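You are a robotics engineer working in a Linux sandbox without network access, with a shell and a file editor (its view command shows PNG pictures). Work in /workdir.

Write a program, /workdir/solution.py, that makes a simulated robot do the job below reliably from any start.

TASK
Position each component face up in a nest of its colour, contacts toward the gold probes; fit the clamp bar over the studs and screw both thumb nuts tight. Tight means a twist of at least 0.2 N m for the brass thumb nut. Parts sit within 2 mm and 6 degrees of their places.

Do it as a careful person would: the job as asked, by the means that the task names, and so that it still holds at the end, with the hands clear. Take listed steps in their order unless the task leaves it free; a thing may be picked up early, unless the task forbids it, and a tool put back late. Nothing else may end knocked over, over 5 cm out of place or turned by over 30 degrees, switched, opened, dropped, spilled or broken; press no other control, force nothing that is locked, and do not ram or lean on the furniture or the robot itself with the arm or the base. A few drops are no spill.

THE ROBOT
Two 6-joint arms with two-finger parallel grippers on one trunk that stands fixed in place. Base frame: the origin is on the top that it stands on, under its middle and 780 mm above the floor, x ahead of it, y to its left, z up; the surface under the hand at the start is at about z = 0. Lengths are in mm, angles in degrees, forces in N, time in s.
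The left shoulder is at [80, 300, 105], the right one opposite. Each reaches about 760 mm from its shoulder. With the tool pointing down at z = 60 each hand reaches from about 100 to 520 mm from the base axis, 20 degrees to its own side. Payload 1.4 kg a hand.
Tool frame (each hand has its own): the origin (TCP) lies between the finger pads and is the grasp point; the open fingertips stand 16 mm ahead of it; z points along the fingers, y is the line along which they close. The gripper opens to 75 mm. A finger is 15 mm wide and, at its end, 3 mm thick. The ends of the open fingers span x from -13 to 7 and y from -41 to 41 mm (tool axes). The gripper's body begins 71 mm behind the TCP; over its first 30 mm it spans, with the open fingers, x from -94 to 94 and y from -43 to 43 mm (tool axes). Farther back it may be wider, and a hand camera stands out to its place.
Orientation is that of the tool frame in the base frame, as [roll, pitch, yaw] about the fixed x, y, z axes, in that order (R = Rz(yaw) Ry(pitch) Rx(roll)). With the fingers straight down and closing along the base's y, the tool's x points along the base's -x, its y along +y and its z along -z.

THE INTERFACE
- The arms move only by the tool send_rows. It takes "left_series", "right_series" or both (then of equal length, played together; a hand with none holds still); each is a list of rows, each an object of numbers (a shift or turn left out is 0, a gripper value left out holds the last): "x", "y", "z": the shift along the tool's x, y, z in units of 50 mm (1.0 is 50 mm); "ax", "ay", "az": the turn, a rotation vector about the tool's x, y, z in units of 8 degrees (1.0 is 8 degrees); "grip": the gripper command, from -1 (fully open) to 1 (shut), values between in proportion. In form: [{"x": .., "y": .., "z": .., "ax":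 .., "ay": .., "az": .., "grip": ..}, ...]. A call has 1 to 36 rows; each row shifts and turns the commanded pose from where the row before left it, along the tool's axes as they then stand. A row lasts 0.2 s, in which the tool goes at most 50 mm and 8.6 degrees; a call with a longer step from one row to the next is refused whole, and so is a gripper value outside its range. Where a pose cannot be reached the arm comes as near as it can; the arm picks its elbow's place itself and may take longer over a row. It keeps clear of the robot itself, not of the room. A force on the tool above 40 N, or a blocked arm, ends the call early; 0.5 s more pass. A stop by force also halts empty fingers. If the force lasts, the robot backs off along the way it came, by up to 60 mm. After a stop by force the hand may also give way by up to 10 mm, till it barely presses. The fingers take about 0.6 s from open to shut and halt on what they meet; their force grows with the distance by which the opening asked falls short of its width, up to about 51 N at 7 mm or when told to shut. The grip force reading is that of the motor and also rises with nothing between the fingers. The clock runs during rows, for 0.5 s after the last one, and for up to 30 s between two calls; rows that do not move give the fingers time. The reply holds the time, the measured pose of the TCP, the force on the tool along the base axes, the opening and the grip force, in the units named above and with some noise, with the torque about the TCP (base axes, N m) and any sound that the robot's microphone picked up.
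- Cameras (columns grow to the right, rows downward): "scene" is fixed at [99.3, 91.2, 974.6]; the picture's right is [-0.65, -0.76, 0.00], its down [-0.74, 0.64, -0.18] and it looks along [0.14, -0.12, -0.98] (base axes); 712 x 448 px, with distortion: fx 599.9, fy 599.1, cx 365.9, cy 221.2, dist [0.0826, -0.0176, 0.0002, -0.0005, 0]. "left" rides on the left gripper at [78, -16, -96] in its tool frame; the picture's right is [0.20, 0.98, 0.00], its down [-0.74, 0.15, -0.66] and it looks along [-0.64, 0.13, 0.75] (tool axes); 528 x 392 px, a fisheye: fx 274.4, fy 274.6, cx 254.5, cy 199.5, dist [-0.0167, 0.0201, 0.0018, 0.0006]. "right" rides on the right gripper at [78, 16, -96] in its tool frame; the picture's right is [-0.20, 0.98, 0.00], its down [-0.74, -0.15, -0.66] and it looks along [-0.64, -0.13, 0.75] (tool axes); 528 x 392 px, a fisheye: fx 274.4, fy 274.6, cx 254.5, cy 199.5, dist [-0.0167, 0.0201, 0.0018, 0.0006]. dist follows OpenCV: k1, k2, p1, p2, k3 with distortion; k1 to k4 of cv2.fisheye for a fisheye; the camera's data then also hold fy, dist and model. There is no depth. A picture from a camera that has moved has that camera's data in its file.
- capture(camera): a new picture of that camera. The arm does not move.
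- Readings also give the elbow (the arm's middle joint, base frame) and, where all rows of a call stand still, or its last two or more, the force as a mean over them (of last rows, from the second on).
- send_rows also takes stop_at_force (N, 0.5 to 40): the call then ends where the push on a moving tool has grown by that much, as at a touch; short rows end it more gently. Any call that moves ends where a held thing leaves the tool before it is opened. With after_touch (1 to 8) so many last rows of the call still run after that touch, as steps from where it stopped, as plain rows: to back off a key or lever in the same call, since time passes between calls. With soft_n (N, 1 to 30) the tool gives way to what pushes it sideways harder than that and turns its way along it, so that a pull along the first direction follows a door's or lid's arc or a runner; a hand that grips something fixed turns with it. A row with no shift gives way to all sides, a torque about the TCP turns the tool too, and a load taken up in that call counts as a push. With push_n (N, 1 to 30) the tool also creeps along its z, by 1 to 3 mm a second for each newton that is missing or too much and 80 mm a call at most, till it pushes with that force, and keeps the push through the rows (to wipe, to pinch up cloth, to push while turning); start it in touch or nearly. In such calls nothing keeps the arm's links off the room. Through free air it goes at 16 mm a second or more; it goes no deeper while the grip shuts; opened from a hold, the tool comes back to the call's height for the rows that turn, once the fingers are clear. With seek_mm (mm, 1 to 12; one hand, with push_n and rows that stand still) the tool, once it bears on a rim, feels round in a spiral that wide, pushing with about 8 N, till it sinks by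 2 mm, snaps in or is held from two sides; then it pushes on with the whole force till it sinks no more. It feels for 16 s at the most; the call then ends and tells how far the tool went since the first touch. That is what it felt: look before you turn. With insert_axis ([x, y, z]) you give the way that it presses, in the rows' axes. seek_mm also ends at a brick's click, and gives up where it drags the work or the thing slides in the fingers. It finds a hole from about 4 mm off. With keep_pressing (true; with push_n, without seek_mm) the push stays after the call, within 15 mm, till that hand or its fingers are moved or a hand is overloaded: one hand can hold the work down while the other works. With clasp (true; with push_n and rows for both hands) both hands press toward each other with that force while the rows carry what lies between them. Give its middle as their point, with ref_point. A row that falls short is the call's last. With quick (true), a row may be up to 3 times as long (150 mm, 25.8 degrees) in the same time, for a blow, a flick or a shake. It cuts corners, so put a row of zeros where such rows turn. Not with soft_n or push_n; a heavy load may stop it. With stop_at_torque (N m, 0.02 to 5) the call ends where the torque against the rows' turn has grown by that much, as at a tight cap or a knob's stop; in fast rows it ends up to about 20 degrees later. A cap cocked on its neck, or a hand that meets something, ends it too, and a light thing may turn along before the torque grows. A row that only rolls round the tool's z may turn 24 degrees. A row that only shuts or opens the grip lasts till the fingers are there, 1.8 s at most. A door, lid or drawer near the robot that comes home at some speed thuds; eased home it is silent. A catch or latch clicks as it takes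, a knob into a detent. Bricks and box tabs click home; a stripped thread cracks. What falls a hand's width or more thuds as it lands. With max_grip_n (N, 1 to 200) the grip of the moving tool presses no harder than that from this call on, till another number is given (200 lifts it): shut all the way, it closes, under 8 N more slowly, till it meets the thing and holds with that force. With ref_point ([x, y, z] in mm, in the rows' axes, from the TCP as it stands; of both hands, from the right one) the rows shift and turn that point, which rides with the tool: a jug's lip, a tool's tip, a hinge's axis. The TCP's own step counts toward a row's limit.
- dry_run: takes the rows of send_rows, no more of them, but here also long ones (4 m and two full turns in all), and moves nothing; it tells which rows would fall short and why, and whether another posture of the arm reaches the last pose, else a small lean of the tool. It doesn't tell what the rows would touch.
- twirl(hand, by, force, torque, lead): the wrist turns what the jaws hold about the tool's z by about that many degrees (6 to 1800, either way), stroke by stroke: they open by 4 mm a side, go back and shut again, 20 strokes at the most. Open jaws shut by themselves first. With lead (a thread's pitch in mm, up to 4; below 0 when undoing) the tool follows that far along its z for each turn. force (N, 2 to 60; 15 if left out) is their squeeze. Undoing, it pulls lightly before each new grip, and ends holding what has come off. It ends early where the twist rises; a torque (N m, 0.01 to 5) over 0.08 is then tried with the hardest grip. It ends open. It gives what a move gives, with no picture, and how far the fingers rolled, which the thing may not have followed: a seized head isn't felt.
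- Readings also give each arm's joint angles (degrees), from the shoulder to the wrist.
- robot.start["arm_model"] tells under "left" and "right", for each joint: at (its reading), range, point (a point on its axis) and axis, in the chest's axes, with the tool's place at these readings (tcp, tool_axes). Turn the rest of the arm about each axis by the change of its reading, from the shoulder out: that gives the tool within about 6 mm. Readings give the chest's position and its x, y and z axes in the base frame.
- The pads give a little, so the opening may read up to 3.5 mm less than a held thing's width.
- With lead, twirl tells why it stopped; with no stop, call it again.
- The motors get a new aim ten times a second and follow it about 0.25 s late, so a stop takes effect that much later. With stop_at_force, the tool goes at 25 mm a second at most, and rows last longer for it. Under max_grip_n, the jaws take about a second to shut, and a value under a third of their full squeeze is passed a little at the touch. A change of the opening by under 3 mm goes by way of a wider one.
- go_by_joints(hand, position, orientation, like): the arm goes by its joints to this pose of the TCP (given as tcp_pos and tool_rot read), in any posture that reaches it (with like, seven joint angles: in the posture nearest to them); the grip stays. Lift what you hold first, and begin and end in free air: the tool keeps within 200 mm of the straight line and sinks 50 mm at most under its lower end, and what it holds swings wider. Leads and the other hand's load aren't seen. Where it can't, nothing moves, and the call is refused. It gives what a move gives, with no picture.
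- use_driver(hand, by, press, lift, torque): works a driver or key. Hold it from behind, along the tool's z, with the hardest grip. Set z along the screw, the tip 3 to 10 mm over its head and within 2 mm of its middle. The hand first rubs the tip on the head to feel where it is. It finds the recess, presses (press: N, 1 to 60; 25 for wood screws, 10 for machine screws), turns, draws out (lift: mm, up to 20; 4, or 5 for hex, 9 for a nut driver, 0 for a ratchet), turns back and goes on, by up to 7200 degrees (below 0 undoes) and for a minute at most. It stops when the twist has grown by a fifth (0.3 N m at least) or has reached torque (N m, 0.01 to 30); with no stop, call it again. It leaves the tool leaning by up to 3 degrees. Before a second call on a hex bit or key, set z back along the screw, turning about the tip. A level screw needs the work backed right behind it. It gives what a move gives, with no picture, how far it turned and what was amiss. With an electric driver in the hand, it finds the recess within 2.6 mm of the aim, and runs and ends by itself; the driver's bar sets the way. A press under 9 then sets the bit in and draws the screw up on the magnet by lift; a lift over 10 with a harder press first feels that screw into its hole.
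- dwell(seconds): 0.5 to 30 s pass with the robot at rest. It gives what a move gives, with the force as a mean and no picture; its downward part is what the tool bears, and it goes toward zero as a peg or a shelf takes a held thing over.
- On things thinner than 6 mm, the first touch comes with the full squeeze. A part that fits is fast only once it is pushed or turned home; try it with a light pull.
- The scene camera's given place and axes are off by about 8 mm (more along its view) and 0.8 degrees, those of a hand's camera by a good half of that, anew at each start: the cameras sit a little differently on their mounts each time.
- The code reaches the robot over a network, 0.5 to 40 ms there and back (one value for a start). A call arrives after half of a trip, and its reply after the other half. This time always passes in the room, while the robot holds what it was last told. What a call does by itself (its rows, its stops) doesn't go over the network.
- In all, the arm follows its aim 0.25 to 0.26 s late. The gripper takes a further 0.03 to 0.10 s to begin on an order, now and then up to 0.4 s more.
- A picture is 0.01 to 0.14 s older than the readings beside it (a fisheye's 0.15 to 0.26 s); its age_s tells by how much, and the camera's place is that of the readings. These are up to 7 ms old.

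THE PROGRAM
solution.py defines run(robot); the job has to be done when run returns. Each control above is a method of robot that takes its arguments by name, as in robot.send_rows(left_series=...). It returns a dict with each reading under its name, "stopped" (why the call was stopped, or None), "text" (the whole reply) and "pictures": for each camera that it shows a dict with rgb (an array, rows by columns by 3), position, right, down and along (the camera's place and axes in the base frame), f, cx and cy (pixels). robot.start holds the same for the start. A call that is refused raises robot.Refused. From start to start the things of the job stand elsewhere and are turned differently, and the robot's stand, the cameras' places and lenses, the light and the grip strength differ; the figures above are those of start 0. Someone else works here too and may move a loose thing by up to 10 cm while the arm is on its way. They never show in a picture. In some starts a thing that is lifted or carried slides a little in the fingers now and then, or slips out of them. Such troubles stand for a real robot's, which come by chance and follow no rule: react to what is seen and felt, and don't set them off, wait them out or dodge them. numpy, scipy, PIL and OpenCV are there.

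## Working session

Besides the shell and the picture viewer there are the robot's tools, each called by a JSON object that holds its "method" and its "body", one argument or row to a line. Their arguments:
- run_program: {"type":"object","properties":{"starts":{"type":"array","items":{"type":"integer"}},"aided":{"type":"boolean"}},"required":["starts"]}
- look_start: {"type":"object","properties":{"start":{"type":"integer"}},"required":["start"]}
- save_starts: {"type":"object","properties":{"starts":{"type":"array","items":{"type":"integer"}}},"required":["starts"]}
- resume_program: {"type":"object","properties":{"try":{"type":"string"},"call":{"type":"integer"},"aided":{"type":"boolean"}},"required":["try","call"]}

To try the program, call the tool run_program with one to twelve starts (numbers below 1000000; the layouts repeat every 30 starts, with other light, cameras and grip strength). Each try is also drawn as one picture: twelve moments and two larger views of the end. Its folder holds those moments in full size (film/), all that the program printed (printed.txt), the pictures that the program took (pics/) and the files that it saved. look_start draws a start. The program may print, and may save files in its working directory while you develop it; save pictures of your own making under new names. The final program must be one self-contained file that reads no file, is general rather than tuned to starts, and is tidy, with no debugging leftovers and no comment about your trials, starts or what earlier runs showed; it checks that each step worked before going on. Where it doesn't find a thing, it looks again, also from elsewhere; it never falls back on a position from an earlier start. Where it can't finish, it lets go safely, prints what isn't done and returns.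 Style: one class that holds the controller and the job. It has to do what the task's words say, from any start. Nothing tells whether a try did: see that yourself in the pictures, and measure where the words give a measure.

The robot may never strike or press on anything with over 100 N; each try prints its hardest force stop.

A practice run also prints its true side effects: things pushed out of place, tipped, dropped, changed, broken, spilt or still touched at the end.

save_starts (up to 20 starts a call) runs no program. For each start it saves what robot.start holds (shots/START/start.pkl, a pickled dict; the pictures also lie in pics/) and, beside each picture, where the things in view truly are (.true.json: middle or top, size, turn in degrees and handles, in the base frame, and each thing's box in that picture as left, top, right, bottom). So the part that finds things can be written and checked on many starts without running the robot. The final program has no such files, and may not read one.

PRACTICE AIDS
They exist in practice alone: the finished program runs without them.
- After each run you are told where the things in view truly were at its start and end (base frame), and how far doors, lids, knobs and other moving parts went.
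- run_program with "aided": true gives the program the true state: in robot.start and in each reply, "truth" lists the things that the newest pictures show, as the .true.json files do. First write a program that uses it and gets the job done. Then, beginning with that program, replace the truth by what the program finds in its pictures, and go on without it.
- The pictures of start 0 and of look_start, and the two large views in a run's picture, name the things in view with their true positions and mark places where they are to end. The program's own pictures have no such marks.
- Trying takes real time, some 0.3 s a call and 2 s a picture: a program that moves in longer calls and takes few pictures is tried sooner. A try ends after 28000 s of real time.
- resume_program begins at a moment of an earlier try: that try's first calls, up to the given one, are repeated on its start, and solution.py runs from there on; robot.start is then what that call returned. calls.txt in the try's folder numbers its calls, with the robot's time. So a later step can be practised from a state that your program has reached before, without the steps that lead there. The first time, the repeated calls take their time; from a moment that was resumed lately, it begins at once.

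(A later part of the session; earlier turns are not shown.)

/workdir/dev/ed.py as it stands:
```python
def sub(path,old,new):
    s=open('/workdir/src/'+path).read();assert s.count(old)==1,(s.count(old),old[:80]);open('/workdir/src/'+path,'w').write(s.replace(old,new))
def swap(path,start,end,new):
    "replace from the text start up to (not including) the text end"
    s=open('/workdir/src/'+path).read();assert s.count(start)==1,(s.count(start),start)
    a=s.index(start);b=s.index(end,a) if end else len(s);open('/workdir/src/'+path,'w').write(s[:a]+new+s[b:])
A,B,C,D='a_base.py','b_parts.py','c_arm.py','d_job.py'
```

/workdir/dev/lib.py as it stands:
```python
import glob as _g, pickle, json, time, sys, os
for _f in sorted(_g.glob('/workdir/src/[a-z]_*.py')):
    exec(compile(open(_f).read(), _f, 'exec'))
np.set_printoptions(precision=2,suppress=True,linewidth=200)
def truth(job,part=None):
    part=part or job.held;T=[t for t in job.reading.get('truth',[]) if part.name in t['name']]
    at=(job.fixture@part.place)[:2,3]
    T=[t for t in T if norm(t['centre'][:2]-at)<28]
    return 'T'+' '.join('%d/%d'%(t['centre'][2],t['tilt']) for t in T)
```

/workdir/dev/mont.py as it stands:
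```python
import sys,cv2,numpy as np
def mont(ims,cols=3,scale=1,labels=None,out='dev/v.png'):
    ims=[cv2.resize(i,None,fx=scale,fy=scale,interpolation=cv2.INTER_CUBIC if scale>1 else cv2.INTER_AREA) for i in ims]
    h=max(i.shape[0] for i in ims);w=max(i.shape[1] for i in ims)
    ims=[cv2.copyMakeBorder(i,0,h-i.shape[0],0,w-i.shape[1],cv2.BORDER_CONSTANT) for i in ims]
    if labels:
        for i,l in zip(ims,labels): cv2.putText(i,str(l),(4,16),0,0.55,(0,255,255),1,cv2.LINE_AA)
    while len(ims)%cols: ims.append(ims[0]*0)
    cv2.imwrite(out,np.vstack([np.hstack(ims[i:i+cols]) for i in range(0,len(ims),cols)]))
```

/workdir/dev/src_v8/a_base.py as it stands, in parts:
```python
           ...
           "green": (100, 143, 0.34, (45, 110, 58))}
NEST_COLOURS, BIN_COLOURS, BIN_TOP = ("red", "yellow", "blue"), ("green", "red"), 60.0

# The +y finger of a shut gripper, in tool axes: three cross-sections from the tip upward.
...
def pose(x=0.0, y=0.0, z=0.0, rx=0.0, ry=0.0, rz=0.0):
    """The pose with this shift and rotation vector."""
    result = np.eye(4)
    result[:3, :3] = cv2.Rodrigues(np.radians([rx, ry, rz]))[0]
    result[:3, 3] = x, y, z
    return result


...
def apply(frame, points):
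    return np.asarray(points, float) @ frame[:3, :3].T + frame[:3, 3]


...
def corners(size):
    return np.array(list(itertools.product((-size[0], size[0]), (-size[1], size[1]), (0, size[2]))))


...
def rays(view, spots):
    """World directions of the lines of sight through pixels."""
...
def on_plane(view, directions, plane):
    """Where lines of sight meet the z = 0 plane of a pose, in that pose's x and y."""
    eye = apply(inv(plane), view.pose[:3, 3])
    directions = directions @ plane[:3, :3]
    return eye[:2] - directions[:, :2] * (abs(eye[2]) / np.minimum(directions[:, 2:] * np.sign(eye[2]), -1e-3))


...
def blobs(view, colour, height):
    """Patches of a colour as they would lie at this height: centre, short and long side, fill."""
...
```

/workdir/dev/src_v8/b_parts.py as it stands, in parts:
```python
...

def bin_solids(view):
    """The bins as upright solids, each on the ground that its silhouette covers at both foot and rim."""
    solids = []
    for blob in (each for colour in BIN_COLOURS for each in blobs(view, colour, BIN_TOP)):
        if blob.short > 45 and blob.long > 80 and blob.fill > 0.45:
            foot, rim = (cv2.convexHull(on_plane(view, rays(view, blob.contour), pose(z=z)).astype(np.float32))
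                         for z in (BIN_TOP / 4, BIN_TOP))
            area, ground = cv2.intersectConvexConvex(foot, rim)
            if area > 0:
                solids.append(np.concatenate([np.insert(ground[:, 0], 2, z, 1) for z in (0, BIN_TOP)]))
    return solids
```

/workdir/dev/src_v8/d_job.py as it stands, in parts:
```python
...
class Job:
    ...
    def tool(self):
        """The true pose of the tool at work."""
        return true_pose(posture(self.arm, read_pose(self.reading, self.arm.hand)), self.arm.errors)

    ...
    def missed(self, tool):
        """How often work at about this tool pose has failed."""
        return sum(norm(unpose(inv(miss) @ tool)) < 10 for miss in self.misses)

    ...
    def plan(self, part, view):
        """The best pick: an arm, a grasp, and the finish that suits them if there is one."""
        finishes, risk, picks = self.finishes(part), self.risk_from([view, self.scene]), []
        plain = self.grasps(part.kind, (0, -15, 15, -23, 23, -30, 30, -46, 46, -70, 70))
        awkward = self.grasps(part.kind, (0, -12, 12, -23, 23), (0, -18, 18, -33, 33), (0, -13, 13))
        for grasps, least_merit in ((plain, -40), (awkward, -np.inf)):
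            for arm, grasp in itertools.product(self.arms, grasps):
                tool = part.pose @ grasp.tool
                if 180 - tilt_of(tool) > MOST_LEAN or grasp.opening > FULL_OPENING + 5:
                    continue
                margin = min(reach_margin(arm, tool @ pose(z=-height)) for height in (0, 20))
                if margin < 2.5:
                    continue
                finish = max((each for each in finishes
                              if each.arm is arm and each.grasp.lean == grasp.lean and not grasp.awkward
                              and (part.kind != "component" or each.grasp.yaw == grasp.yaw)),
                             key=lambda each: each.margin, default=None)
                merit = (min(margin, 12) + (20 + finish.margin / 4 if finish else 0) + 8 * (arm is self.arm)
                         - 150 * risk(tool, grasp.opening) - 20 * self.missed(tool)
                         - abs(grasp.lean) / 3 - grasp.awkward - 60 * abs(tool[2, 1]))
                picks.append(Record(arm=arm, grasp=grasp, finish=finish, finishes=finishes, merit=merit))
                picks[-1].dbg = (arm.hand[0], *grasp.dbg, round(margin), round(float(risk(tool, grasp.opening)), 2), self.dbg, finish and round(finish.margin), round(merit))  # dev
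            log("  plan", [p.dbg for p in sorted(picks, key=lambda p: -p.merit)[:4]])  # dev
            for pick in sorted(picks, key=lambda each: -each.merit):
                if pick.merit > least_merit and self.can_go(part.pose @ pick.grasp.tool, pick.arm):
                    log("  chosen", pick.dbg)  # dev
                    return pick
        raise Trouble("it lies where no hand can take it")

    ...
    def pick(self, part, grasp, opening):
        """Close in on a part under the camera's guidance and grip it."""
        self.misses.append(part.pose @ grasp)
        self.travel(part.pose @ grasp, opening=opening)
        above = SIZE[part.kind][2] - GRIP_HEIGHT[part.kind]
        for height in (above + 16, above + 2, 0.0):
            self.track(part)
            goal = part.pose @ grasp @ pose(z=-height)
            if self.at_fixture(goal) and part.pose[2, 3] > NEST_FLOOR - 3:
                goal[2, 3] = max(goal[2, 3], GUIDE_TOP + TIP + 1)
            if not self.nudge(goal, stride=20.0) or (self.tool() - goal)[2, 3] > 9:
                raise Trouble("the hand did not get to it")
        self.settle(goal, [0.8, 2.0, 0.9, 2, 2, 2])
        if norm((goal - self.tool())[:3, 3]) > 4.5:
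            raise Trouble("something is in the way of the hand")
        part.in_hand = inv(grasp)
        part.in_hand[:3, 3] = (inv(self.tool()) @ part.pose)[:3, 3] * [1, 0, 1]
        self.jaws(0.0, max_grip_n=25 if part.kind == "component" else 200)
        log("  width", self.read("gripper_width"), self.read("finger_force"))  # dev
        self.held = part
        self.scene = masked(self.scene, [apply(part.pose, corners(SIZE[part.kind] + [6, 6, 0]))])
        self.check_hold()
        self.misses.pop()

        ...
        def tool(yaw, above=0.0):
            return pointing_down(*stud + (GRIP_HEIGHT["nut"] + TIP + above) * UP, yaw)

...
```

View /workdir/dev/v.png

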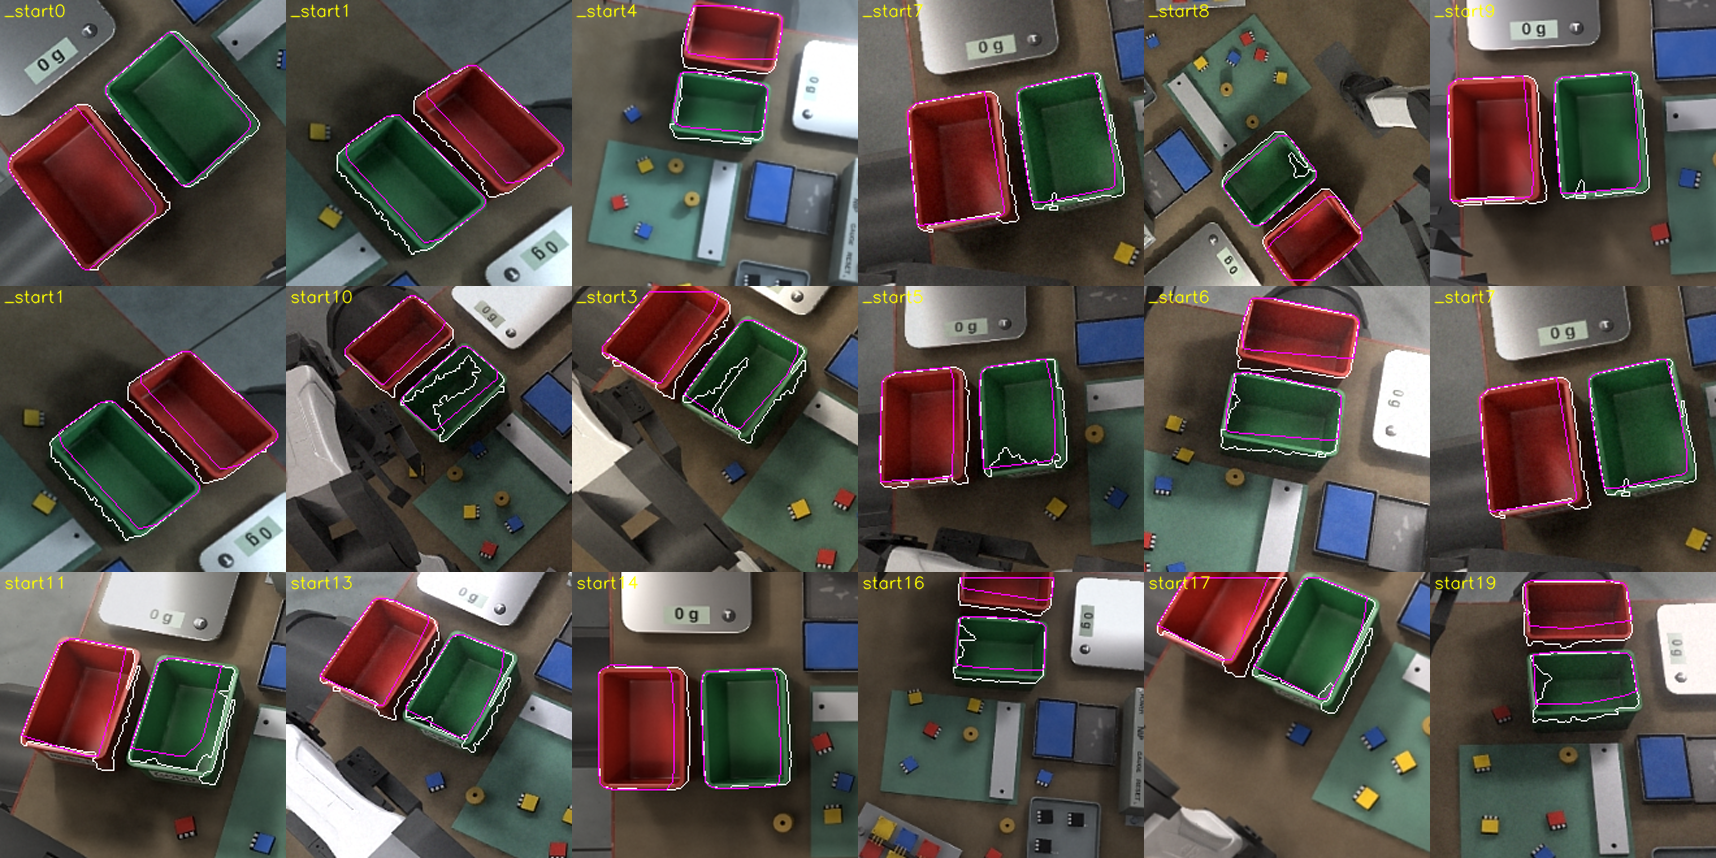

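```bash
cd /workdir/dev && cat > e.py <<'EOF'
from ed import *
sub(A,'''NEST_COLOURS, BIN_COLOURS, BIN_TOP = ("red", "yellow", "blue"), ("green", "red"), 60.0
''','''NEST_COLOURS, BIN_COLOURS = ("red", "yellow", "blue"), ("green", "red")
BIN = np.array([75.0, 50.0, 60.0])          # the bins beside the parts: half length, half width, top
''')
swap(B,"def bin_solids(",None,'''def bin_solids(view):
    """The bins as boxes, each on the ground that its silhouette covers at both foot and rim.

    What that lacks to a bin's size is added on the camera's side, where shade hides the foot.
    """
    solids = []
    for blob in (each for colour in BIN_COLOURS for each in blobs(view, colour, BIN[2])):
        if blob.short < 45 or blob.long < 80 or blob.fill < 0.45:
            continue
        foot, rim = (cv2.convexHull(on_plane(view, rays(view, blob.contour), pose(z=z)).astype(np.float32))
                     for z in (BIN[2] / 4, BIN[2]))
        area, ground = cv2.intersectConvexConvex(foot, rim)
        if area > 0:
            centre, sides, angle = cv2.minAreaRect(ground)
            frame = pose(*centre, rz=angle + 90 * (sides[0] < sides[1]))
            size = np.array([max(sides) / 2, min(sides) / 2, BIN[2]])
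            lack = np.clip(BIN - size, 0, 11)
            toward = np.sign(apply(inv(frame), view.pose[:3, 3]))
            solids.append(apply(frame, corners(size + lack) + lack * toward))
    return solids
''')
sub(D,"(self.tool() - goal)[2, 3] > 9:","(self.tool() - goal)[2, 3] > (9 if height else 5):")
sub(D,"- 20 * self.missed(tool)","- 30 * self.missed(tool)")
EOF
python3 e.py && sed -i 's/BIN_TOP/BIN[2]/' t37.py && python3 t37.py; cd ..; W=250 dev/lg 031_start10 335 362 "cand"; W=250 dev/lg 033_start19 45 100 "cand"
```

```text
_start0 [ 99.  91. 975.] [ 13. -17.] 2 [-1. -4.  2.  8.] [ 2. -6.  5.  8.]
_start1 [ 488. -172.  931.] [ 14. -25.] 2 [5. 1. 4. 4.] [5. 3. 8. 4.]
_start4 [ 262. -144.  991.] [ 7. -5.] 2 [-2. -5.  6.  6.] [ 2. -3. 12.  6.]
_start7 [-15.  58. 950.] [-18. -21.] 2 [ 1.  2. -1. -0.] [ 1.  5.  1. -4.]
_start8 [274.  12. 999.] [  1. -13.] 3 [10. -3. -4.  5.] [13. -4. -1.  5.]
_start9 [  69.   51. 1004.] [ 6. 15.] 2 [-1. -5.  1.  7.] [ 4. -6.  5.  9.]
_start1 [ 488. -172.  931.] [ 14. -25.] 2 [5. 1. 4. 4.] [5. 3. 8. 4.]
start10 [ 137.  -77. 1080.] [  0. -11.] 2 [6. 6. 0. 4.] [10.  3.  3.  5.]
_start3 [  36.  -50. 1028.] [8. 6.] 2 [-3. -2. 10. 12.] [-0. -8. 10. 17.]
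_start5 [  34.  122. 1093.] [ 5. -2.] 2 [-2. -3.  3.  5.] [-1. -1.  7.  4.]
_start6 [ 250. -232.  971.] [-4. -4.] 2 [ 2. -5.  2. 11.] [ 9. -3. 12. 19.]
_start7 [-15.  58. 950.] [-18. -21.] 2 [ 1.  2. -1. -0.] [ 1.  5.  1. -4.]
start11 [-31. -50. 947.] [-2.  0.] 2 [-0.  1.  2.  1.] [-0. -1.  4.  2.]
start13 [   8.   15. 1052.] [2. 1.] 2 [-7.  1. 13. 10.] [-8. -4. 16.  9.]
start14 [ 330.  179. 1117.] [-16.  -9.] 2 [  5. -11.   2.  11.] [ 8. -9.  6. 11.]
start16 [ 236. -151.  980.] [ 4. -6.] 2 [ 6.  1. -5.  0.] [  7.  26.   4. -49.]
start17 [ 42. -75. 967.] [16. 15.] 2 [-5. -7.  6. 10.] [ 27.  -4. -22.  21.]
start19 [ 178. -223.  991.] [-1. -1.] 2 [-4.  1. 10.  8.] [-3. -3. 13.  9.]
{'name': 'good bin', 'centre': [360.0, 460.0, 30.0], 'size': [100.0, 150.0, 60.0], 'yaw': -88.0, 'tilt': 0, 'foot_top_z': [0.0, 60.0]}
[335 265]    fixture [-0.19 -1.    1.18 -0.39  0.29 -0.03] 0.85 146
[335 265]   check yellow component [-0.41  0.02 -0.78  0.32  1.39  0.07] 0.94 T29/0
[335 265] CHECKPOINT s335
[335 265] FIT blue component
[335 265]   scene guesses [([212.0, 339.0], 0.55), ([262.0, 476.0], 0.64), ([591.0, 403.0], 0.89)]
[339 274]   lookout [261.92 475.85   2.12] left
[343 274]   plan [('l', 0, -15, 0, 0, 45, 0.44, (9, 0.31), None, -53), ('l', 0, 0, 0, 0, 38, 0.86, (-5, 0.29), 20, -86), ('l', 270, 0, 0, 0, 38, 0.86, (-2, 0.6), None, -113), ('l', 270, -15, 0, 0, 46, 0.93, (-4, 0.63), None, -128)]
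[343 274]   plan [('l', 0, -12, 0, 13, 46, 0.39, (8, 0.27), None, -52), ('l', 0, -12, 0, 0, 47, 0.44, (6, 0.33), None, -52), ('l', 0, -15, 0, 0, 45, 0.44, (9, 0.31), None, -53), ('l', 0, -12, 18, 0, 44, 0.53, (4, 0.42), None, -83)]
[344 274]   chosen ('l', 0, -12, 0, 13, 46, 0.39, (8, 0.27), None, -52)
[348 281]   pick 1 [262.74 476.23   1.19   2.78  -1.47  81.81] 0.94
[351 284]   pick 1 [261.88 474.1    2.53   1.04   0.4   82.48] 0.93
[354 286]   pick 1 [260.94 475.06   1.77   1.01   0.73  82.25] 0.92
[355 287]    settle [ 0.58  0.16  0.43  0.03 -0.07  0.07]
[356 290]   width 23.2 21.0
[358 292]   spot [265. 195.   0.   0.   0.  30.]
[361 304]   blocked 0.0
[45 54]   pick 7 [236.22 444.58   2.44  -2.59   3.19 114.46] 0.0
[45 54] TROUBLE seating a red component it is no longer where it was seen
[49 60] scene [225.92  69.4    0.     0.     0.    43.88]
[49 60] bins [(array([294., 421.], dtype=float32), array([440., 514.], dtype=float32)), (array([289., 553.], dtype=float32), array([445., 648.], dtype=float32))]
[49 60] FIT red component
[53 64]   lookout [241.49 447.95   1.05] left
[55 64]   plan [('l', 270, -23, 0, 0, 48, 0.56, (-1, 0.13), None, -76), ('l', 0, 0, 0, 0, 32, 0.94, (-13, 0.41), 20, -97), ('l', 180, 0, 0, 0, 11, 1.03, (-13, 0.2), 20, -111), ('l', 270, -15, 0, 0, 47, 0.81, (-7, 0.12), None, -111)]
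[55 64]   plan [('l', 90, 23, -33, 13, 15, 0.11, (10, 0.13), None, -47), ('l', 90, 23, -33, 0, 15, 0.23, (10, 0.22), None, -59), ('l', 270, -23, -18, -13, 48, 0.3, (1, 0.09), None, -61), ('l', 90, 12, -33, 0, 9, 0.27, (7, 0.24), None, -64)]
[56 64]   chosen ('l', 90, 23, -33, 13, 15, 0.11, (10, 0.13), None, -47)
[60 74]   pick 1 [253.39 546.6   -1.3    3.4   -2.45 110.44] 0.97
[63 76]   pick 1 [253.54 545.87  -0.28  -0.7   -1.62 111.04] 0.95
[66 78]   pick 1 [255.15 544.43  -0.38  -1.26  -1.5  110.3 ] 0.94
[67 79]    settle [ 0.44 -0.39  0.23 -0.05  0.08 -0.02]
[68 82]   width 33.3 21.7
[69 83] TROUBLE seating a red component it is not in the fingers
[73 91] scene [225.82  69.34   0.     0.     0.    44.  ]
[73 91] bins [(array([294., 420.], dtype=float32), array([440., 514.], dtype=float32)), (array([289., 556.], dtype=float32), array([445., 648.], dtype=float32))]
[73 91] FIT red component
[77 96]   lookout [253.1  531.64   0.54] left
[79 96]   plan [('l', 270, -23, 0, 0, 47, 0.1, (7, 0.17), None, -3), ('l', 0, 0, 0, 0, 30, 0.48, (-3, 0.37), 20, -27), ('l', 0, -15, 0, 0, 38, 0.36, (-1, 0.3), None, -39), ('l', 270, -15, 0, 0, 43, 0.36, (-1, 0.14), None, -39)]
[80 96]   chosen ('l', 270, -23, 0, 0, 47, 0.1, (7, 0.17), None, -3)
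[81 96]    SYNC [-2.79 -0.72 -0.07 -0.18 -0.09  0.19]
[85 100]   pick 1 [250.29 534.27  -0.42   2.01  -0.03 107.34] 0.97
[88 103]   pick 1 [248.33 532.39   1.35   2.37   1.65 107.24] 0.91
[91 105]   pick 1 [252.82 533.34  -0.95   1.63  -1.15 106.21] 0.87
[92 106]    settle [ 0.66 -0.35  0.59 -0.22 -0.19 -0.2 ]
[93 108]   width 25.2 26.2
[94 110]    SYNC [-1.62  0.36 -3.3  -0.18 -0.33  0.12]
[96 110]   spot [340.  15.   0.   0.   0.  90.]
[99 118]   blocked 0.0
```

```bash
cd /workdir && ls && ls dev && wc -l src/*.py && cat dev/full.py && cat dev/build.py
```

```text
dev
pics
runs
shots
solution.py
src
start0
__pycache__
ba.py
build.py
built.py
comp.py
crop.py
drift.py
drops.py
dry.py
e.py
e30.py
e31.py
ed.py
exp_nut.py
exp_prof.py
exp_push.py
exp_tuck.py
fallback_032.py
fing.py
fixfit.py
fr.py
fr2.py
full.py
fx.py
harness.py
ins
jl.py
kcal.py
kin.py
lg
lib.py
m0.png
m1.png
m1.py
m2.png
m3.png
mont.py
mv.py
pf.py
rd.py
replay.py
rig.py
runs.py
sm
src_v1
src_v2
src_v3
src_v4
src_v5
src_v6
src_v7
src_v8
t1.py
t10.py
t11.py
t12.py
t13.py
t2.py
t20.py
t21.py
t22.py
t23.py
t24.py
t3.py
t30.py
t31.py
t32.py
t33.py
t34.py
t35.py
t36.py
t37.py
t4.py
t5.py
t6.py
t7.py
t8.py
t9.py
tf.py
tn.py
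tn2.py
tn3.py
tn4.py
v.png
v1.png
v1.py
v2.png
views.pkl
views2.pkl
vis.py
  445 src/a_base.py
  261 src/b_parts.py
  113 src/c_arm.py
  876 src/d_job.py
 1695 total
import sys
sys.path.insert(0,'/workdir/dev')
from harness import *
def run(robot): harness(robot,lib.run)
import glob,sys
s=''.join(l for f in sorted(glob.glob('/workdir/src/[a-z]_*.py')) for l in open(f) if not l.rstrip().endswith('# dev'))
compile(s,'solution.py','exec');open(sys.argv[1] if len(sys.argv)>1 else '/workdir/solution.py','w').write(s)
print(len(s.split('\n')),'lines; longest',max(map(len,s.split('\n'))))
```

```bash
cd /workdir && cat src/d_job.py
```

```text
# -------------------------------------------------------------------------------- the job

CLEAR = 74.0                                # fingers and load travel above this height
NEAREST = 155.0                             # and no nearer than this to the arm's base
MOST_LEAN = 24.0                            # of the tool near the table
MOST_LEAD = np.array([7, 7, 10, 2.5, 2.5, 2.5])     # of the commanded pose over a blocked tool
SNUG, TIGHT, FIRM = 0.16, 0.29, 0.4         # twists as read, in N m, with room for the joints' friction
LEVELS = (2.0, 19.0, 31.0, 43.0, 55.0)      # at which a loose part may lie: on the table, on the fixture
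ATTEMPTS = 6
# For each kind of part: the height of the fingertips above its underside, the quality of a fit
# that counts as seeing it, how far above its place it meets the guides or studs, and the heights
# above its place below which it is pressed in turn.
GRIP_HEIGHT = {"component": 0.7, "bar": 2.5, "nut": 7.5}
SURE = {"component": 0.85, "bar": 0.55, "nut": 0.85}
ENTRY = {"component": GUIDE_TOP - NEST_FLOOR, "bar": STUD_TOP - COLLAR_TOP,
         "nut": STUD_TOP - COLLAR_TOP - SIZE["bar"][2]}
STAGES = {"component": [1.3], "bar": [21.0, 12.0, 2.0], "nut": [10.0]}
FACE = {"component": LABEL_TOP, "nut": 14.0}        # how high on a small part lies what the camera sees


class Job:
    """Drives the arms, one at a time, through the whole job."""

    def __init__(self, robot):
        self.robot = robot
        self.reading = robot.start
        self.arms = [make_arm(robot.start, hand) for hand in ("left", "right")]
        self.scene = None                   # the latest view of the scene camera
        self.ground = None                  # the table's colour
        self.fixture = None
        self.seen = None                    # the fixture as the hand that holds a part last saw it
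        self.colours = []                   # of the nests
        self.misses = []                    # the tool poses at which a pick or a fit failed
        self.held = None                    # the part in the hand
        self.fitted = []                    # the parts that are in their places
        self.verdicts = {}                  # whether an arm could go to a tool pose

    # ---- moving

    def read(self, name):
        return self.reading[f"{self.arm.hand}_{name}"]

    def tool(self):
        """The true pose of the tool at work."""
        return true_pose(posture(self.arm, read_pose(self.reading, self.arm.hand)), self.arm.errors)

    def yaw(self):
        return yaw_of(self.tool() @ pose(ry=180))

    def rows(self, poses, stride, turn=8.4):
        """Rows that lead the commanded pose through these nominal poses."""
        rows, start = [], self.arm.command
        for end in poses:
            whole = unpose(inv(start) @ end)
            count = int(max(norm(whole[:3]) / stride, norm(whole[3:]) / turn)) + 1
            way = [between(start, end, share) for share in np.linspace(0, 1, count + 1)]
            for before, after in zip(way, way[1:]):
                step = unpose(inv(before) @ after) / [50, 50, 50, 8, 8, 8]
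                rows.append(dict(zip(("x", "y", "z", "ax", "ay", "az"), step.round(7).tolist())))
            start = end
        return rows

    def play(self, poses, stride=30.0, opening=None, **options):
        """Go through nominal poses and come to rest. Tells whether nothing cut that short."""
        arm = self.arm
        rows = self.rows(list(poses) + [poses[-1]], stride)
        if opening is not None:
            rows[0]["grip"] = float(np.clip(1 - 2 * opening / FULL_OPENING, -1, 1))
        arm.command, arm.parked = poses[-1], False
        for first in range(0, len(rows), 36):
            self.reading = self.robot.send_rows(**{arm.hand + "_series": rows[first:first + 36]}, **options)
            if self.reading["stopped"] or "out of reach" in self.reading["text"]:
                log("STOP", self.reading["stopped"], [l for l in self.reading["text"].split("\n") if "reach" in l])  # dev
                arm.command = read_pose(self.reading, arm.hand)
                return False
        return True

    def jaws(self, opening, **options):
        self.play([self.arm.command], opening=opening, **options)

    def move(self, goal, **options):
        """Move the tool straight to a true pose."""
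        return self.play([nominal_pose(self.arm, goal)], **options)

    def nudge(self, goal, gain=1.0, **options):
        """Shift the commanded pose by what the tool still lacks to a true pose."""
        now, wanted = read_pose(self.reading, self.arm.hand), nominal_pose(self.arm, goal)
        lead = unpose(inv(wanted) @ self.arm.command @ inv(now) @ between(now, wanted, gain))
        return self.play([wanted @ pose(*np.clip(lead, -MOST_LEAD, MOST_LEAD))], **options)

    def settle(self, goal, within):
        """Work against the joints' friction until the tool stands at a true pose."""
        for _ in range(3):
            miss = unpose(inv(goal) @ self.tool())
            log("   settle", miss)  # dev
            if np.all(np.abs(miss) < within):
                break
            self.nudge(goal, 0.7)

    def hover(self, tool, clear=CLEAR):
        """The pose above a tool pose at which fingers and load are clear, leaning if reach needs it."""
        points = np.concatenate(finger_solids(FULL_OPENING))
        if self.held:
            points = np.r_[points, apply(self.held.in_hand, corners(SIZE[self.held.kind]))]
        outward, across = pose(rz=bearing(self.arm, tool[:3, 3]))[:3, :2].T
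        for lean in range(0, 46, 3):
            above = turn_about(tool[:3, 3], across, -lean) @ tool
            above[:3, 3] += outward * max(0.0, NEAREST - distance(self.arm, tool[:3, 3]))
            above[2, 3] += max(0.0, clear - apply(above, points)[:, 2].min())
            if reach_margin(self.arm, above) > 2:
                return above
        raise Trouble("a place is out of reach")

    def keep_step(self):
        """In free air: if the commanded pose has strayed from the tool, set it to where the tool is."""
        here = read_pose(self.reading, self.arm.hand)
        if norm(unpose(inv(here) @ self.arm.command) / [3, 3, 4, 1, 1, 1]) > 1:
            log("   SYNC", unpose(inv(here) @ self.arm.command))  # dev
            with contextlib.suppress(self.robot.Refused):
                self.reading = self.robot.go_by_joints(hand=self.arm.hand, position=list(self.read("tcp_pos")),
                                                       orientation=list(self.read("tool_rot")))
                self.arm.command = here

    def rise(self):
        """Lift the hand clear of everything."""
        now = self.tool()
        above = self.hover(now)
        if above[2, 3] > now[2, 3] + 4:
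            upright = pose(z=min(25.0, above[2, 3] - now[2, 3])) @ now
            way = [upright, above] if reach_margin(self.arm, upright) > 1 else [above]
            self.play([nominal_pose(self.arm, frame) for frame in way], stride=20.0)
        self.keep_step()

    def route(self, goal):
        """Nominal poses along which all joints turn evenly to a true pose."""
        start, end = (inverse(self.arm, frame)[0] for frame in (self.arm.command, nominal_pose(self.arm, goal)))
        count = int(np.abs(end - start).max() / 16) + 1
        return [forward(self.arm, joints)[0] for joints in np.linspace(start, end, count + 1)[1:]]

    def can_go(self, tool, arm=None):
        """Whether an arm keeps clear of the robot on its way down to a true pose.

        For the arm that is not at work, only what was refused before is ruled out.
        """
        arm = arm or self.arm
        key = (arm.hand, tool.round(1).tobytes())
        if arm is self.arm:
            self.verdicts[key] = False
            with contextlib.suppress(Trouble):
                way = self.route(self.hover(tool)) + [nominal_pose(arm, tool)]
                reply = self.robot.dry_run(**{arm.hand + "_series": self.rows(way, 500, 60)})
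                if "fall short" in reply["text"]: log("   dry", reply["text"][-150:])  # dev
                self.verdicts[key] = "fall short" not in reply["text"]
        return self.verdicts.get(key, True)

    def swing(self, yaw):
        """Draw the arm in and turn it to a bearing, but no farther toward the trunk than it is safe to."""
        base = self.arm.points[0]
        yaw = max(yaw, -50) if base[1] > 0 else min(yaw, 50)
        self.play(self.route(pose(*base[:2], rz=yaw) @ pointing_down(190, 0, 125)), 45.0)

    def travel(self, tool, clear=CLEAR, opening=FULL_OPENING):
        """Go to the hover pose above a tool pose; an empty hand opens on the way."""
        if self.arm.parked:
            self.swing(bearing(self.arm, tool[:3, 3]))
        self.rise()
        way = self.route(self.hover(tool, clear))
        return self.play(way) if self.held else self.play(way, 45.0, opening)

    def park(self):
        self.rise()
        self.swing(bearing(self.arm, self.tool()[:3, 3]))
        self.swing(75 * np.sign(self.arm.points[0, 1]))
        self.arm.parked = True

    def use(self, arm):
        """Hand the work over to an arm, with the other one out of its way."""
        if arm is not self.arm and not self.arm.parked:
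            self.park()
        self.arm = arm
        if not arm.calibrated:
            self.calibrate()

    # ---- looking

    def look(self):
        """A view of the hand's camera, without the fingers. Pictures lag, so the arm rests first."""
        self.reading = self.robot.dwell(seconds=0.5)
        arm, tool = self.arm, self.tool()
        picture = self.robot.capture(camera=arm.hand)["pictures"][arm.hand]
        view = make_view(picture, tool @ arm.mount, arm.balance)
        return masked(view, [apply(tool, solid) for solid in finger_solids(self.read("gripper_width"))], 2)

    def look_down_on(self, spot, turn=0.0):
        """A view of a spot, from the hand that is best placed for it."""
        self.use(min(self.arms, key=lambda arm: max(distance(arm, spot), 465) - (arm is self.arm)))
        above = pointing_down(min(distance(self.arm, spot) - 20, 450), 0, spot[2], turn)
        self.travel(pose(*self.arm.points[0, :2], rz=bearing(self.arm, spot)) @ above)
        return self.look()

    def look_at_scene(self):
        """Park both arms, take a new view of the scene camera and see where the fixture stands."""
        at_work = self.arm
        for self.arm in sorted(self.arms, key=lambda arm: arm is not at_work):
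            if not self.arm.parked:
                self.park()
        self.arm = at_work
        picture = self.robot.capture(camera="scene")["pictures"]["scene"]
        view = make_view(picture, given_pose(picture))
        spotted = spot_fixture(view, self.fixture, any(part.kind == "bar" for part in self.fitted))
        log("scene", None if spotted is None else unpose(spotted))  # dev
        if spotted is not None and (self.fixture is None or norm(unpose(inv(self.fixture) @ spotted)) > 6):
            self.fixture = spotted
        if self.fixture is None:
            raise Trouble("the fixture was not found")
        self.scene = make_view(picture, view.pose, white_balance(view, self.fixture))
        near_table = pixels(view, plane_grid(80, 250, 10) + [130, 0, 0])
        self.ground = np.median(sample(self.scene.rgb, near_table), (0, 1))
        self.colours = self.colours or nest_colours(self.scene, self.fixture)
        log("bins", [(b.min(0)[:2].round(), b.max(0)[:2].round()) for b in bin_solids(self.scene)])  # dev

    def fit_fixture(self, view, prior, spread, reaches):
        loaded = [np.sort(apply(part.place, corners(SIZE[part.kind])), 0)[[0, -1]] for part in self.fitted]
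        return fit_outline(view, lambda frame: fixture_outline(view, frame, self.colours, loaded),
                           prior, spread, reaches)

    def calibrate(self):
        """Find the errors of the arm at work and its camera's mount from views of the fixture."""
        arm, shots = self.arm, []
        toward = pose(*arm.points[0, :2], rz=bearing(arm, self.fixture[:3, 3]))
        reach = min(distance(arm, self.fixture[:3, 3]), 420.0)
        for short, yaw, sideways, forwards in ((0, 95, 0, 0), (90, 80, 0, 0), (0, 45, 12, 0), (70, 10, 0, -12),
                                               (0, -10, 0, 0), (0, -45, -12, 0), (90, -80, 0, 0), (0, -95, 0, 0)):
            over = toward @ pointing_down(max(reach - short, 170.0), 0, 0, yaw)
            self.travel(over @ pose(35, rx=sideways, ry=forwards), 90.0)
            shots.append((posture(arm, read_pose(self.reading, arm.hand)), self.look()))
        mean = {**shots[0][1].lens, "rgb": np.mean([view.lens["rgb"] for _, view in shots], 0)}
        arm.mount, share = fit_mount(make_view(mean, arm.mount), self.read("gripper_width"))
        log("mount", unpose(arm.mount), share)  # dev
        sightings, balances = [], []
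        for stance, view in shots:
            roughs = (align_nests(view, self.fixture @ pose(rz=turn), self.colours) for turn in (-8, 0, 8))
            found, share, count = max((self.fit_fixture(view, rough, [15, 15, 15, 5, 5, 5], (16, 12, 8, 4, 2))
                                       for rough in roughs), key=lambda fit: fit[2])
            log(" cal", unpose(inv(self.fixture) @ found), share, count)  # dev
            if share > 0.75 and count > 60:
                sightings.append((stance, self.fixture @ inv(found) @ view.pose @ inv(arm.mount)))
                balances.append(white_balance(view, found))
        if len(sightings) < 4:
            raise Trouble("the hand's camera did not show the fixture clearly")
        arm.errors, arm.calibrated = fit_errors(sightings), True
        arm.balance = arm.balance * np.median(balances, 0)
        log("errors", arm.hand, len(sightings), arm.errors, np.abs([unpose(inv(b) @ true_pose(a, arm.errors)) for a, b in sightings]).max(0))  # dev
        mark(self, "cal")  # dev

    def seen_fixture(self, view):
        """Where the fixture lies in this view, which makes up for what calibration left over."""
        if self.held:
            view = masked(view, [apply(self.tool() @ self.held.in_hand, corners(SIZE[self.held.kind]))])
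        found, share, _ = self.fit_fixture(view, self.fixture, [2.5, 2.5, 2, 0.5, 0.5, 0.5], (10, 5, 3, 2))
        if share < 0.85:
            moved, better, _ = self.fit_fixture(view, self.fixture, [8, 8, 3, 1, 1, 4], (16, 10, 5, 3, 2))
            log("   wide", round(share, 2), round(better, 2))  # dev
            if better > share + 0.05:
                found, share = moved, better
        log("   fixture", unpose(inv(self.fixture) @ found), round(share, 2), _)  # dev
        if share < 0.6:
            raise Trouble("the fixture is not where it was")
        if norm(unpose(inv(self.fixture) @ found)[[0, 1, 5]]) > 5:
            self.fixture = pose(*found[:2, 3], rz=yaw_of(found))
        return found

    def without_lookalikes(self, view, part):
< truncated lines 277-569 >
...(tool)
            self.check_hold()
            view = masked(self.look(), [apply(self.tool() @ part.in_hand, corners(SIZE[part.kind]))], 10)
            spots = pixels(view, self.footprint(part, spot))
            shown = sample(cv2.erode(view.free, np.ones((15, 15))), spots)
            blocked = np.mean(shown > sample(bare_mask(view, self.ground), spots))
            log("  blocked", blocked)  # dev
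            if arrived and blocked < 0.03:
                self.move(pose(z=10) @ tool, stride=20.0)
                self.nudge(pose(z=-2) @ tool, stride=4.0)
                self.release(13.0)
                self.move(self.tool() @ pose(z=-15))
                return
        raise Trouble("there is no room to put it down")

    def fetch(self, part):
        """Get a part into a hand in a grasp that suits its place, by way of the table if need be."""
        for _ in range(ATTEMPTS):
            view = self.find(part)
            pick = self.plan(part, view)
            for _ in range(ATTEMPTS):
                self.use(pick.arm)
                if self.can_go(part.pose @ pick.grasp.tool):
                    break
                pick = self.plan(part, view)
            else:
                raise Trouble("it lies where no hand can take it")
            symmetric = part.kind != "component"
            spin = pose(rz=pick.grasp.yaw * symmetric)
            part.pose = part.pose @ spin
            self.pick(part, inv(spin) @ pick.grasp.tool, pick.grasp.opening)
            if pick.finish:
                part.place = pick.finish.place @ pose(rz=pick.finish.grasp.yaw * symmetric)
                return
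            self.put_down(part, pick.finishes)
        raise Trouble("no grasp was found that suits its place")

    # ---- fitting

    def over_place(self, height, x=0.0, y=0.0):
        """The tool pose that has the held part at this offset from its place."""
        return self.seen @ self.held.place @ pose(x, y, height) @ inv(self.held.in_hand)

    def offset(self):
        """How far the held part is from its place, along that place's axes."""
        return (inv(self.seen @ self.held.place) @ self.tool() @ self.held.in_hand)[:3, 3]

    def feel_depth(self):
        """Rest the held part off centre on its guides or stud, which tells how deep it sits in the fingers."""
        part, entry, aside = self.held, ENTRY[self.held.kind], (3.5, 3.5)
        for _ in range(3):
            self.move(self.over_place(entry + 6, *aside), stride=20.0)
            self.nudge(self.over_place(entry - 7, *aside), stride=4.0)
            self.watch()
            log("    felt", self.offset(), self.read("ft_force"), truth(self))  # dev
            if norm(self.offset()[:2] - aside) < 3:
                part.in_hand = self.along_sight(part.in_hand, np.clip(self.offset()[2] - entry, -5, 7))
                log("    held", part.in_hand[:3, 3] - TIP * UP)  # dev
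                return
        raise Trouble("something is in the way of the hand")

    def jiggle(self, way):
        """Twist and tap the held part where it bears on a rim, while urging it along a way."""
        part = self.held
        start, twist = self.arm.command @ part.in_hand, np.degrees(0.8 / SIZE[part.kind][0])
        steps = [pose(*way * (0.5 + count / 6), 4 * (count % 2 == 0), rz=twist * (-1) ** count) for count in range(6)]
        self.play([start @ step @ inv(part.in_hand) for step in np.repeat([*steps, pose(*way / 2)], 2, 0)])

    def fingers_bear(self):
        """Whether a component hangs right over its nest, and only the fingers stand on the guides."""
        aside = apply(inv(self.seen @ self.held.place) @ self.tool(), TIP * UP)[0]
        return self.held.kind == "component" and abs(aside) > 1.8 and np.all(np.abs(self.offset()) < [0.7, 0.7, 4.5])

    def press_below(self, height, aim, watched):
        """Press the held part toward its place. Tells whether it came below a height over that place."""
        self.nudge(self.over_place(height - 5.5, aim), stride=4.0)
        for count in range(3):
            if count:
                lack = [aim, 0] - self.offset()[:2]
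                log("  JIGGLE")  # dev
                self.jiggle(np.clip(lack, -3, 3) + 1.5 * unit(lack))
            if watched:
                self.watch()
            log("    at", self.offset(), self.read("ft_force"), truth(self))  # dev
            if self.offset()[2] < height or (count and self.fingers_bear()):
                return True
        return False

    def insert(self):
        """Lower the held part into its place, trying again while it catches on the rim."""
        kind, self.seen = self.held.kind, self.fixture
        entry, stages = ENTRY[kind], STAGES[kind]
        self.travel(self.over_place(entry + 10))
        self.watch()
        self.misses.append(self.over_place(0))
        for aim in (0, 0, 0.8, -0.8):
            log("  AIM", aim)  # dev
            if 180 - tilt_of(self.over_place(0)) > MOST_LEAN:
                raise Trouble("it sits too far askew in the fingers")
            if kind in FACE:
                self.feel_depth()
            if not self.move(self.over_place(entry + 9), stride=20.0):
                raise Trouble("the hand did not get to its place")
            for above in (6.0, 3.5, 1.5):
                if above > 3:
                    self.watch()
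                self.nudge(self.over_place(entry + above, aim))
            if all(self.press_below(stage, aim, stage == stages[0]) for stage in stages):
                return
        raise Trouble("it does not go into its place")

    def gap_under(self, view, nut, seat):
        """How far above the bar a view shows a nut on its stud; None if it does not show it there."""
        view = self.without_lookalikes(view, nut)
        found, quality = max((fit_part(view, "nut", seat @ pose(z=gap), [0.03, 0.03, 3, 0.02, 0.02, 0.02])
                              for gap in (2, 9)), key=lambda pair: pair[1])
        gap = (inv(seat) @ found)[2, 3]
        log("  gap", round(gap, 2), round(quality, 2), unpose(inv(self.tool()) @ found)[:3])  # dev
        return max(gap, 0.0) if quality > SURE["nut"] - 0.3 and -3 < gap < ENTRY["nut"] + 2 else None

    def shows_in_place(self, view, part):
        place = self.seen_fixture(view) @ part.place
        if part.kind == "nut":
            return self.gap_under(view, part, place) is not None
        found, quality = fit_part(view, part.kind, place, [1, 1, 1, 3, 3, 3])
        miss = unpose(inv(place) @ found)
        log("  check", part.name, miss, round(quality, 2), truth(self, part))  # dev
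        return quality > SURE[part.kind] - 0.05 and np.all(np.abs(miss) < [2.2, 2.2, 2.5, 5, 5, 5.5])

    def lies_flat(self, part):
        """Whether the fingertips, pressed on a component, find it down in its nest and not on the guides."""
        if part.kind != "component":
            return True
        tool = pointing_down(*apply(self.fixture @ part.place, (LABEL_TOP + TIP) * UP), self.yaw())
        self.travel(tool, GUIDE_TOP + 18, 10.0)
        self.nudge(pose(z=-6) @ tool, stride=5.0)
        tips = apply(inv(self.seen_fixture(self.look()) @ part.place) @ self.tool(), TIP * UP)
        log("  touch", tips, self.read("ft_force"), truth(self, part))  # dev
        self.move(pose(z=15) @ tool, stride=10.0)
        self.jaws(45.0)
        return abs(tips[2] - LABEL_TOP) < 1.2

    def confirm(self, part, view):
        """Check a fitted part, from elsewhere too if this view leaves a doubt; else count it as loose."""
        spot = (self.fixture @ part.place)[:3, 3]
        views = itertools.chain([view], (self.look_down_on(spot, turn) for turn in (-40, 40)))
        if not any(self.shows_in_place(each, part) for each in views):
            self.fitted = [other for other in self.fitted if other is not part]
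            raise Trouble(f"the {part.name} does not sit in its place")

    def fell_into_place(self, part):
        """Whether a part that left the fingers over the fixture sits in one of its free places."""
        if part.pose is None or not self.at_fixture(part.pose):
            return False
        view = self.look_down_on(self.fixture[:3, 3])
        for place in self.free_places(part):
            part.place = place
            if self.shows_in_place(view, part):
                return True
        return False

    def fit(self, part):
        """Bring a part to its place and let go of it."""
        if any(other is part for other in self.fitted):
            return
        log("FIT", part.name)  # dev
        if not (self.fell_into_place(part) and self.lies_flat(part)):
            self.fetch(part)
            self.insert()
            self.release(9.0)
            self.move(pose(z=20) @ self.tool(), stride=10.0)
            if not self.lies_flat(part):
                raise Trouble("it does not lie flat")
            self.misses.pop()
        self.fitted.append(part)
        self.confirm(part, self.look())

    def check_all(self, parts):
        """See that these parts are all still in their places, and put back what is not."""
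        for part in parts:
            self.fit(part)
        view = self.look_down_on(self.fixture[:3, 3])
        for part in parts:
            self.confirm(part, view)

    # ---- screwing

    def stroke_yaws(self, nut):
        """Put the better arm to work on a nut, and give the tool's yaws along one stroke of it."""
        stud = (self.fixture @ nut.place)[:3, 3]

        def tool(yaw, above=0.0):
            return pointing_down(*stud + (GRIP_HEIGHT["nut"] + TIP + above) * UP, yaw)

        def in_reach(arm):
            return longest_run(bearing(arm, stud) + np.arange(96, -97, -8), lambda yaw: min(
                reach_margin(arm, tool(yaw, above)) for above in (0, 25)) > 2)

        for arm in sorted(self.arms, key=lambda arm: -len(in_reach(arm)) * (2 if arm is self.arm else 1)):
            self.use(arm)
            self.rise()
            yaws = longest_run(in_reach(arm), lambda yaw: self.can_go(tool(yaw, -3)))
            if len(yaws) > 4:
                log("  yaws", self.arm.hand, np.array(yaws)[[0, -1]] - bearing(self.arm, stud))  # dev
                return yaws
        raise Trouble("no hand has room to turn it")

    def twist(self, last_yaw):
        """Turn the gripped nut on in small steps while it resists. Gives the greatest twist it held."""
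        start, twists = self.tool(), [0.0]
        room = (self.yaw() - last_yaw + 20) % 360 - 20
        for angle in np.arange(3, min(room, 75), 3):
            self.move(start @ pose(rz=angle))
            twists.append(self.read("ft_torque")[2])
            if min(twists[-2:]) > FIRM or (len(twists) > 4 and max(twists[-4:]) < SNUG / 2):
                break
        log("  twist", twists)  # dev
        return np.minimum(twists, np.roll(twists, 1)).max()

    def tighten(self, nut):
        """Run a nut down its stud, stroke by stroke, and twist it tight on the bar."""
        self.fit(nut)
        yaws, opening = self.stroke_yaws(nut), 2 * SIZE["nut"][1] + 16
        seat, gap, holds = self.fixture @ nut.place, ENTRY["nut"] / 2, []

        def tool(yaw, above):
            return pointing_down(*seat[:3, 3] + (gap + GRIP_HEIGHT["nut"] + TIP + above) * UP, yaw)

        def sweep(way, above, **options):
            return self.play([nominal_pose(self.arm, tool(yaw, above)) for yaw in way], **options)

        self.travel(tool(yaws[0], 14), opening=opening)
        self.nudge(tool(yaws[0], 14))
        for _ in range(int(12 * 360 / (yaws[0] - yaws[-1]))):
            self.keep_step()
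            view = self.look()
            seat = self.seen_fixture(view) @ nut.place
            gap = self.gap_under(view, nut, seat)
            if gap is None:
                self.confirm(nut, view)
                raise Trouble("it was lost from view")
            if holds and (holds[-1] > FIRM or len(holds) > 1):
                if gap > 2.5:
                    raise Trouble("it is stiff before it meets the bar")
                return
            if not sweep(yaws[np.argmin(np.abs(wrap(yaws - self.yaw())))::-1], 0.5):
                yaws = yaws[2:] if len(yaws) > 5 else yaws
                continue
            self.jaws(0.0, max_grip_n=200)
            if not sweep(yaws, -3.0, stop_at_torque=SNUG) or self.read("ft_torque")[2] > SNUG:
                held = self.twist(yaws[-1])
                holds += [held] * int(held > TIGHT)
            log("   turned", self.read("ft_force"), self.read("ft_torque"), self.read("gripper_width"))  # dev
            self.play([read_pose(self.reading, self.arm.hand)], opening=opening)
        raise Trouble("it does not come tight")

    # ---- the whole job

    def recover(self):
        """After trouble: see how things stand now, with nothing left in the hand."""
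        if not self.held and self.read("gripper_width") < 30:
            self.jaws(36.0)
        self.look_at_scene()
        if self.held:
            self.put_down(self.held)

    def attempt(self, title, step, *arguments):
        """Do a step, and again after any trouble. Tells whether it worked."""
        for count in range(ATTEMPTS):
            try:
                if count:
                    self.recover()
                step(*arguments)
                mark(self, "s%d" % self.robot.n)  # dev
                return True
            except (Trouble, self.robot.Refused) as trouble:
                print(f"{title}: {trouble}")
                log("TROUBLE", title, trouble)  # dev
        return False

    def steps(self):
        """The steps of the job in their order: a title, a method and its arguments."""
        def part(kind, name, places, colour=None):
            return Record(kind=kind, name=name, colour=colour, places=places, pose=None)

        nests = [pose(x, y, NEST_FLOOR, rz=90 * np.sign(y)) for x, y in NESTS]
        components = [part("component", f"{colour} component",
                           [nest for nest, own in zip(nests, self.colours) if own == colour], colour)
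                      for colour in self.colours]
        steps = [(f"seating a {each.name}", self.fit, each) for each in components]
        steps.append(("checking the components", self.check_all, components))
        steps.append(("fitting the clamp bar", self.fit, part("bar", "clamp bar", [pose(z=COLLAR_TOP)])))
        studs = [pose(x, 0, COLLAR_TOP + SIZE["bar"][2]) for x in (-STUD_X, STUD_X)]
        return steps + [("tightening a thumb nut", self.tighten, part("nut", "thumb nut", studs)) for _ in studs]

    def run(self):
        if not self.attempt("finding the fixture", self.look_at_scene):
            print("Not done: the whole job.")
            return
        steps = self.steps()
        while steps and self.attempt(*steps[0]):
            steps.pop(0)
        self.attempt("clearing the hands", self.recover)
        print("Not done: " + ", ".join(step[0] for step in steps) + "." if steps else "Done.")


def run(robot):
    Job(robot).run()
```

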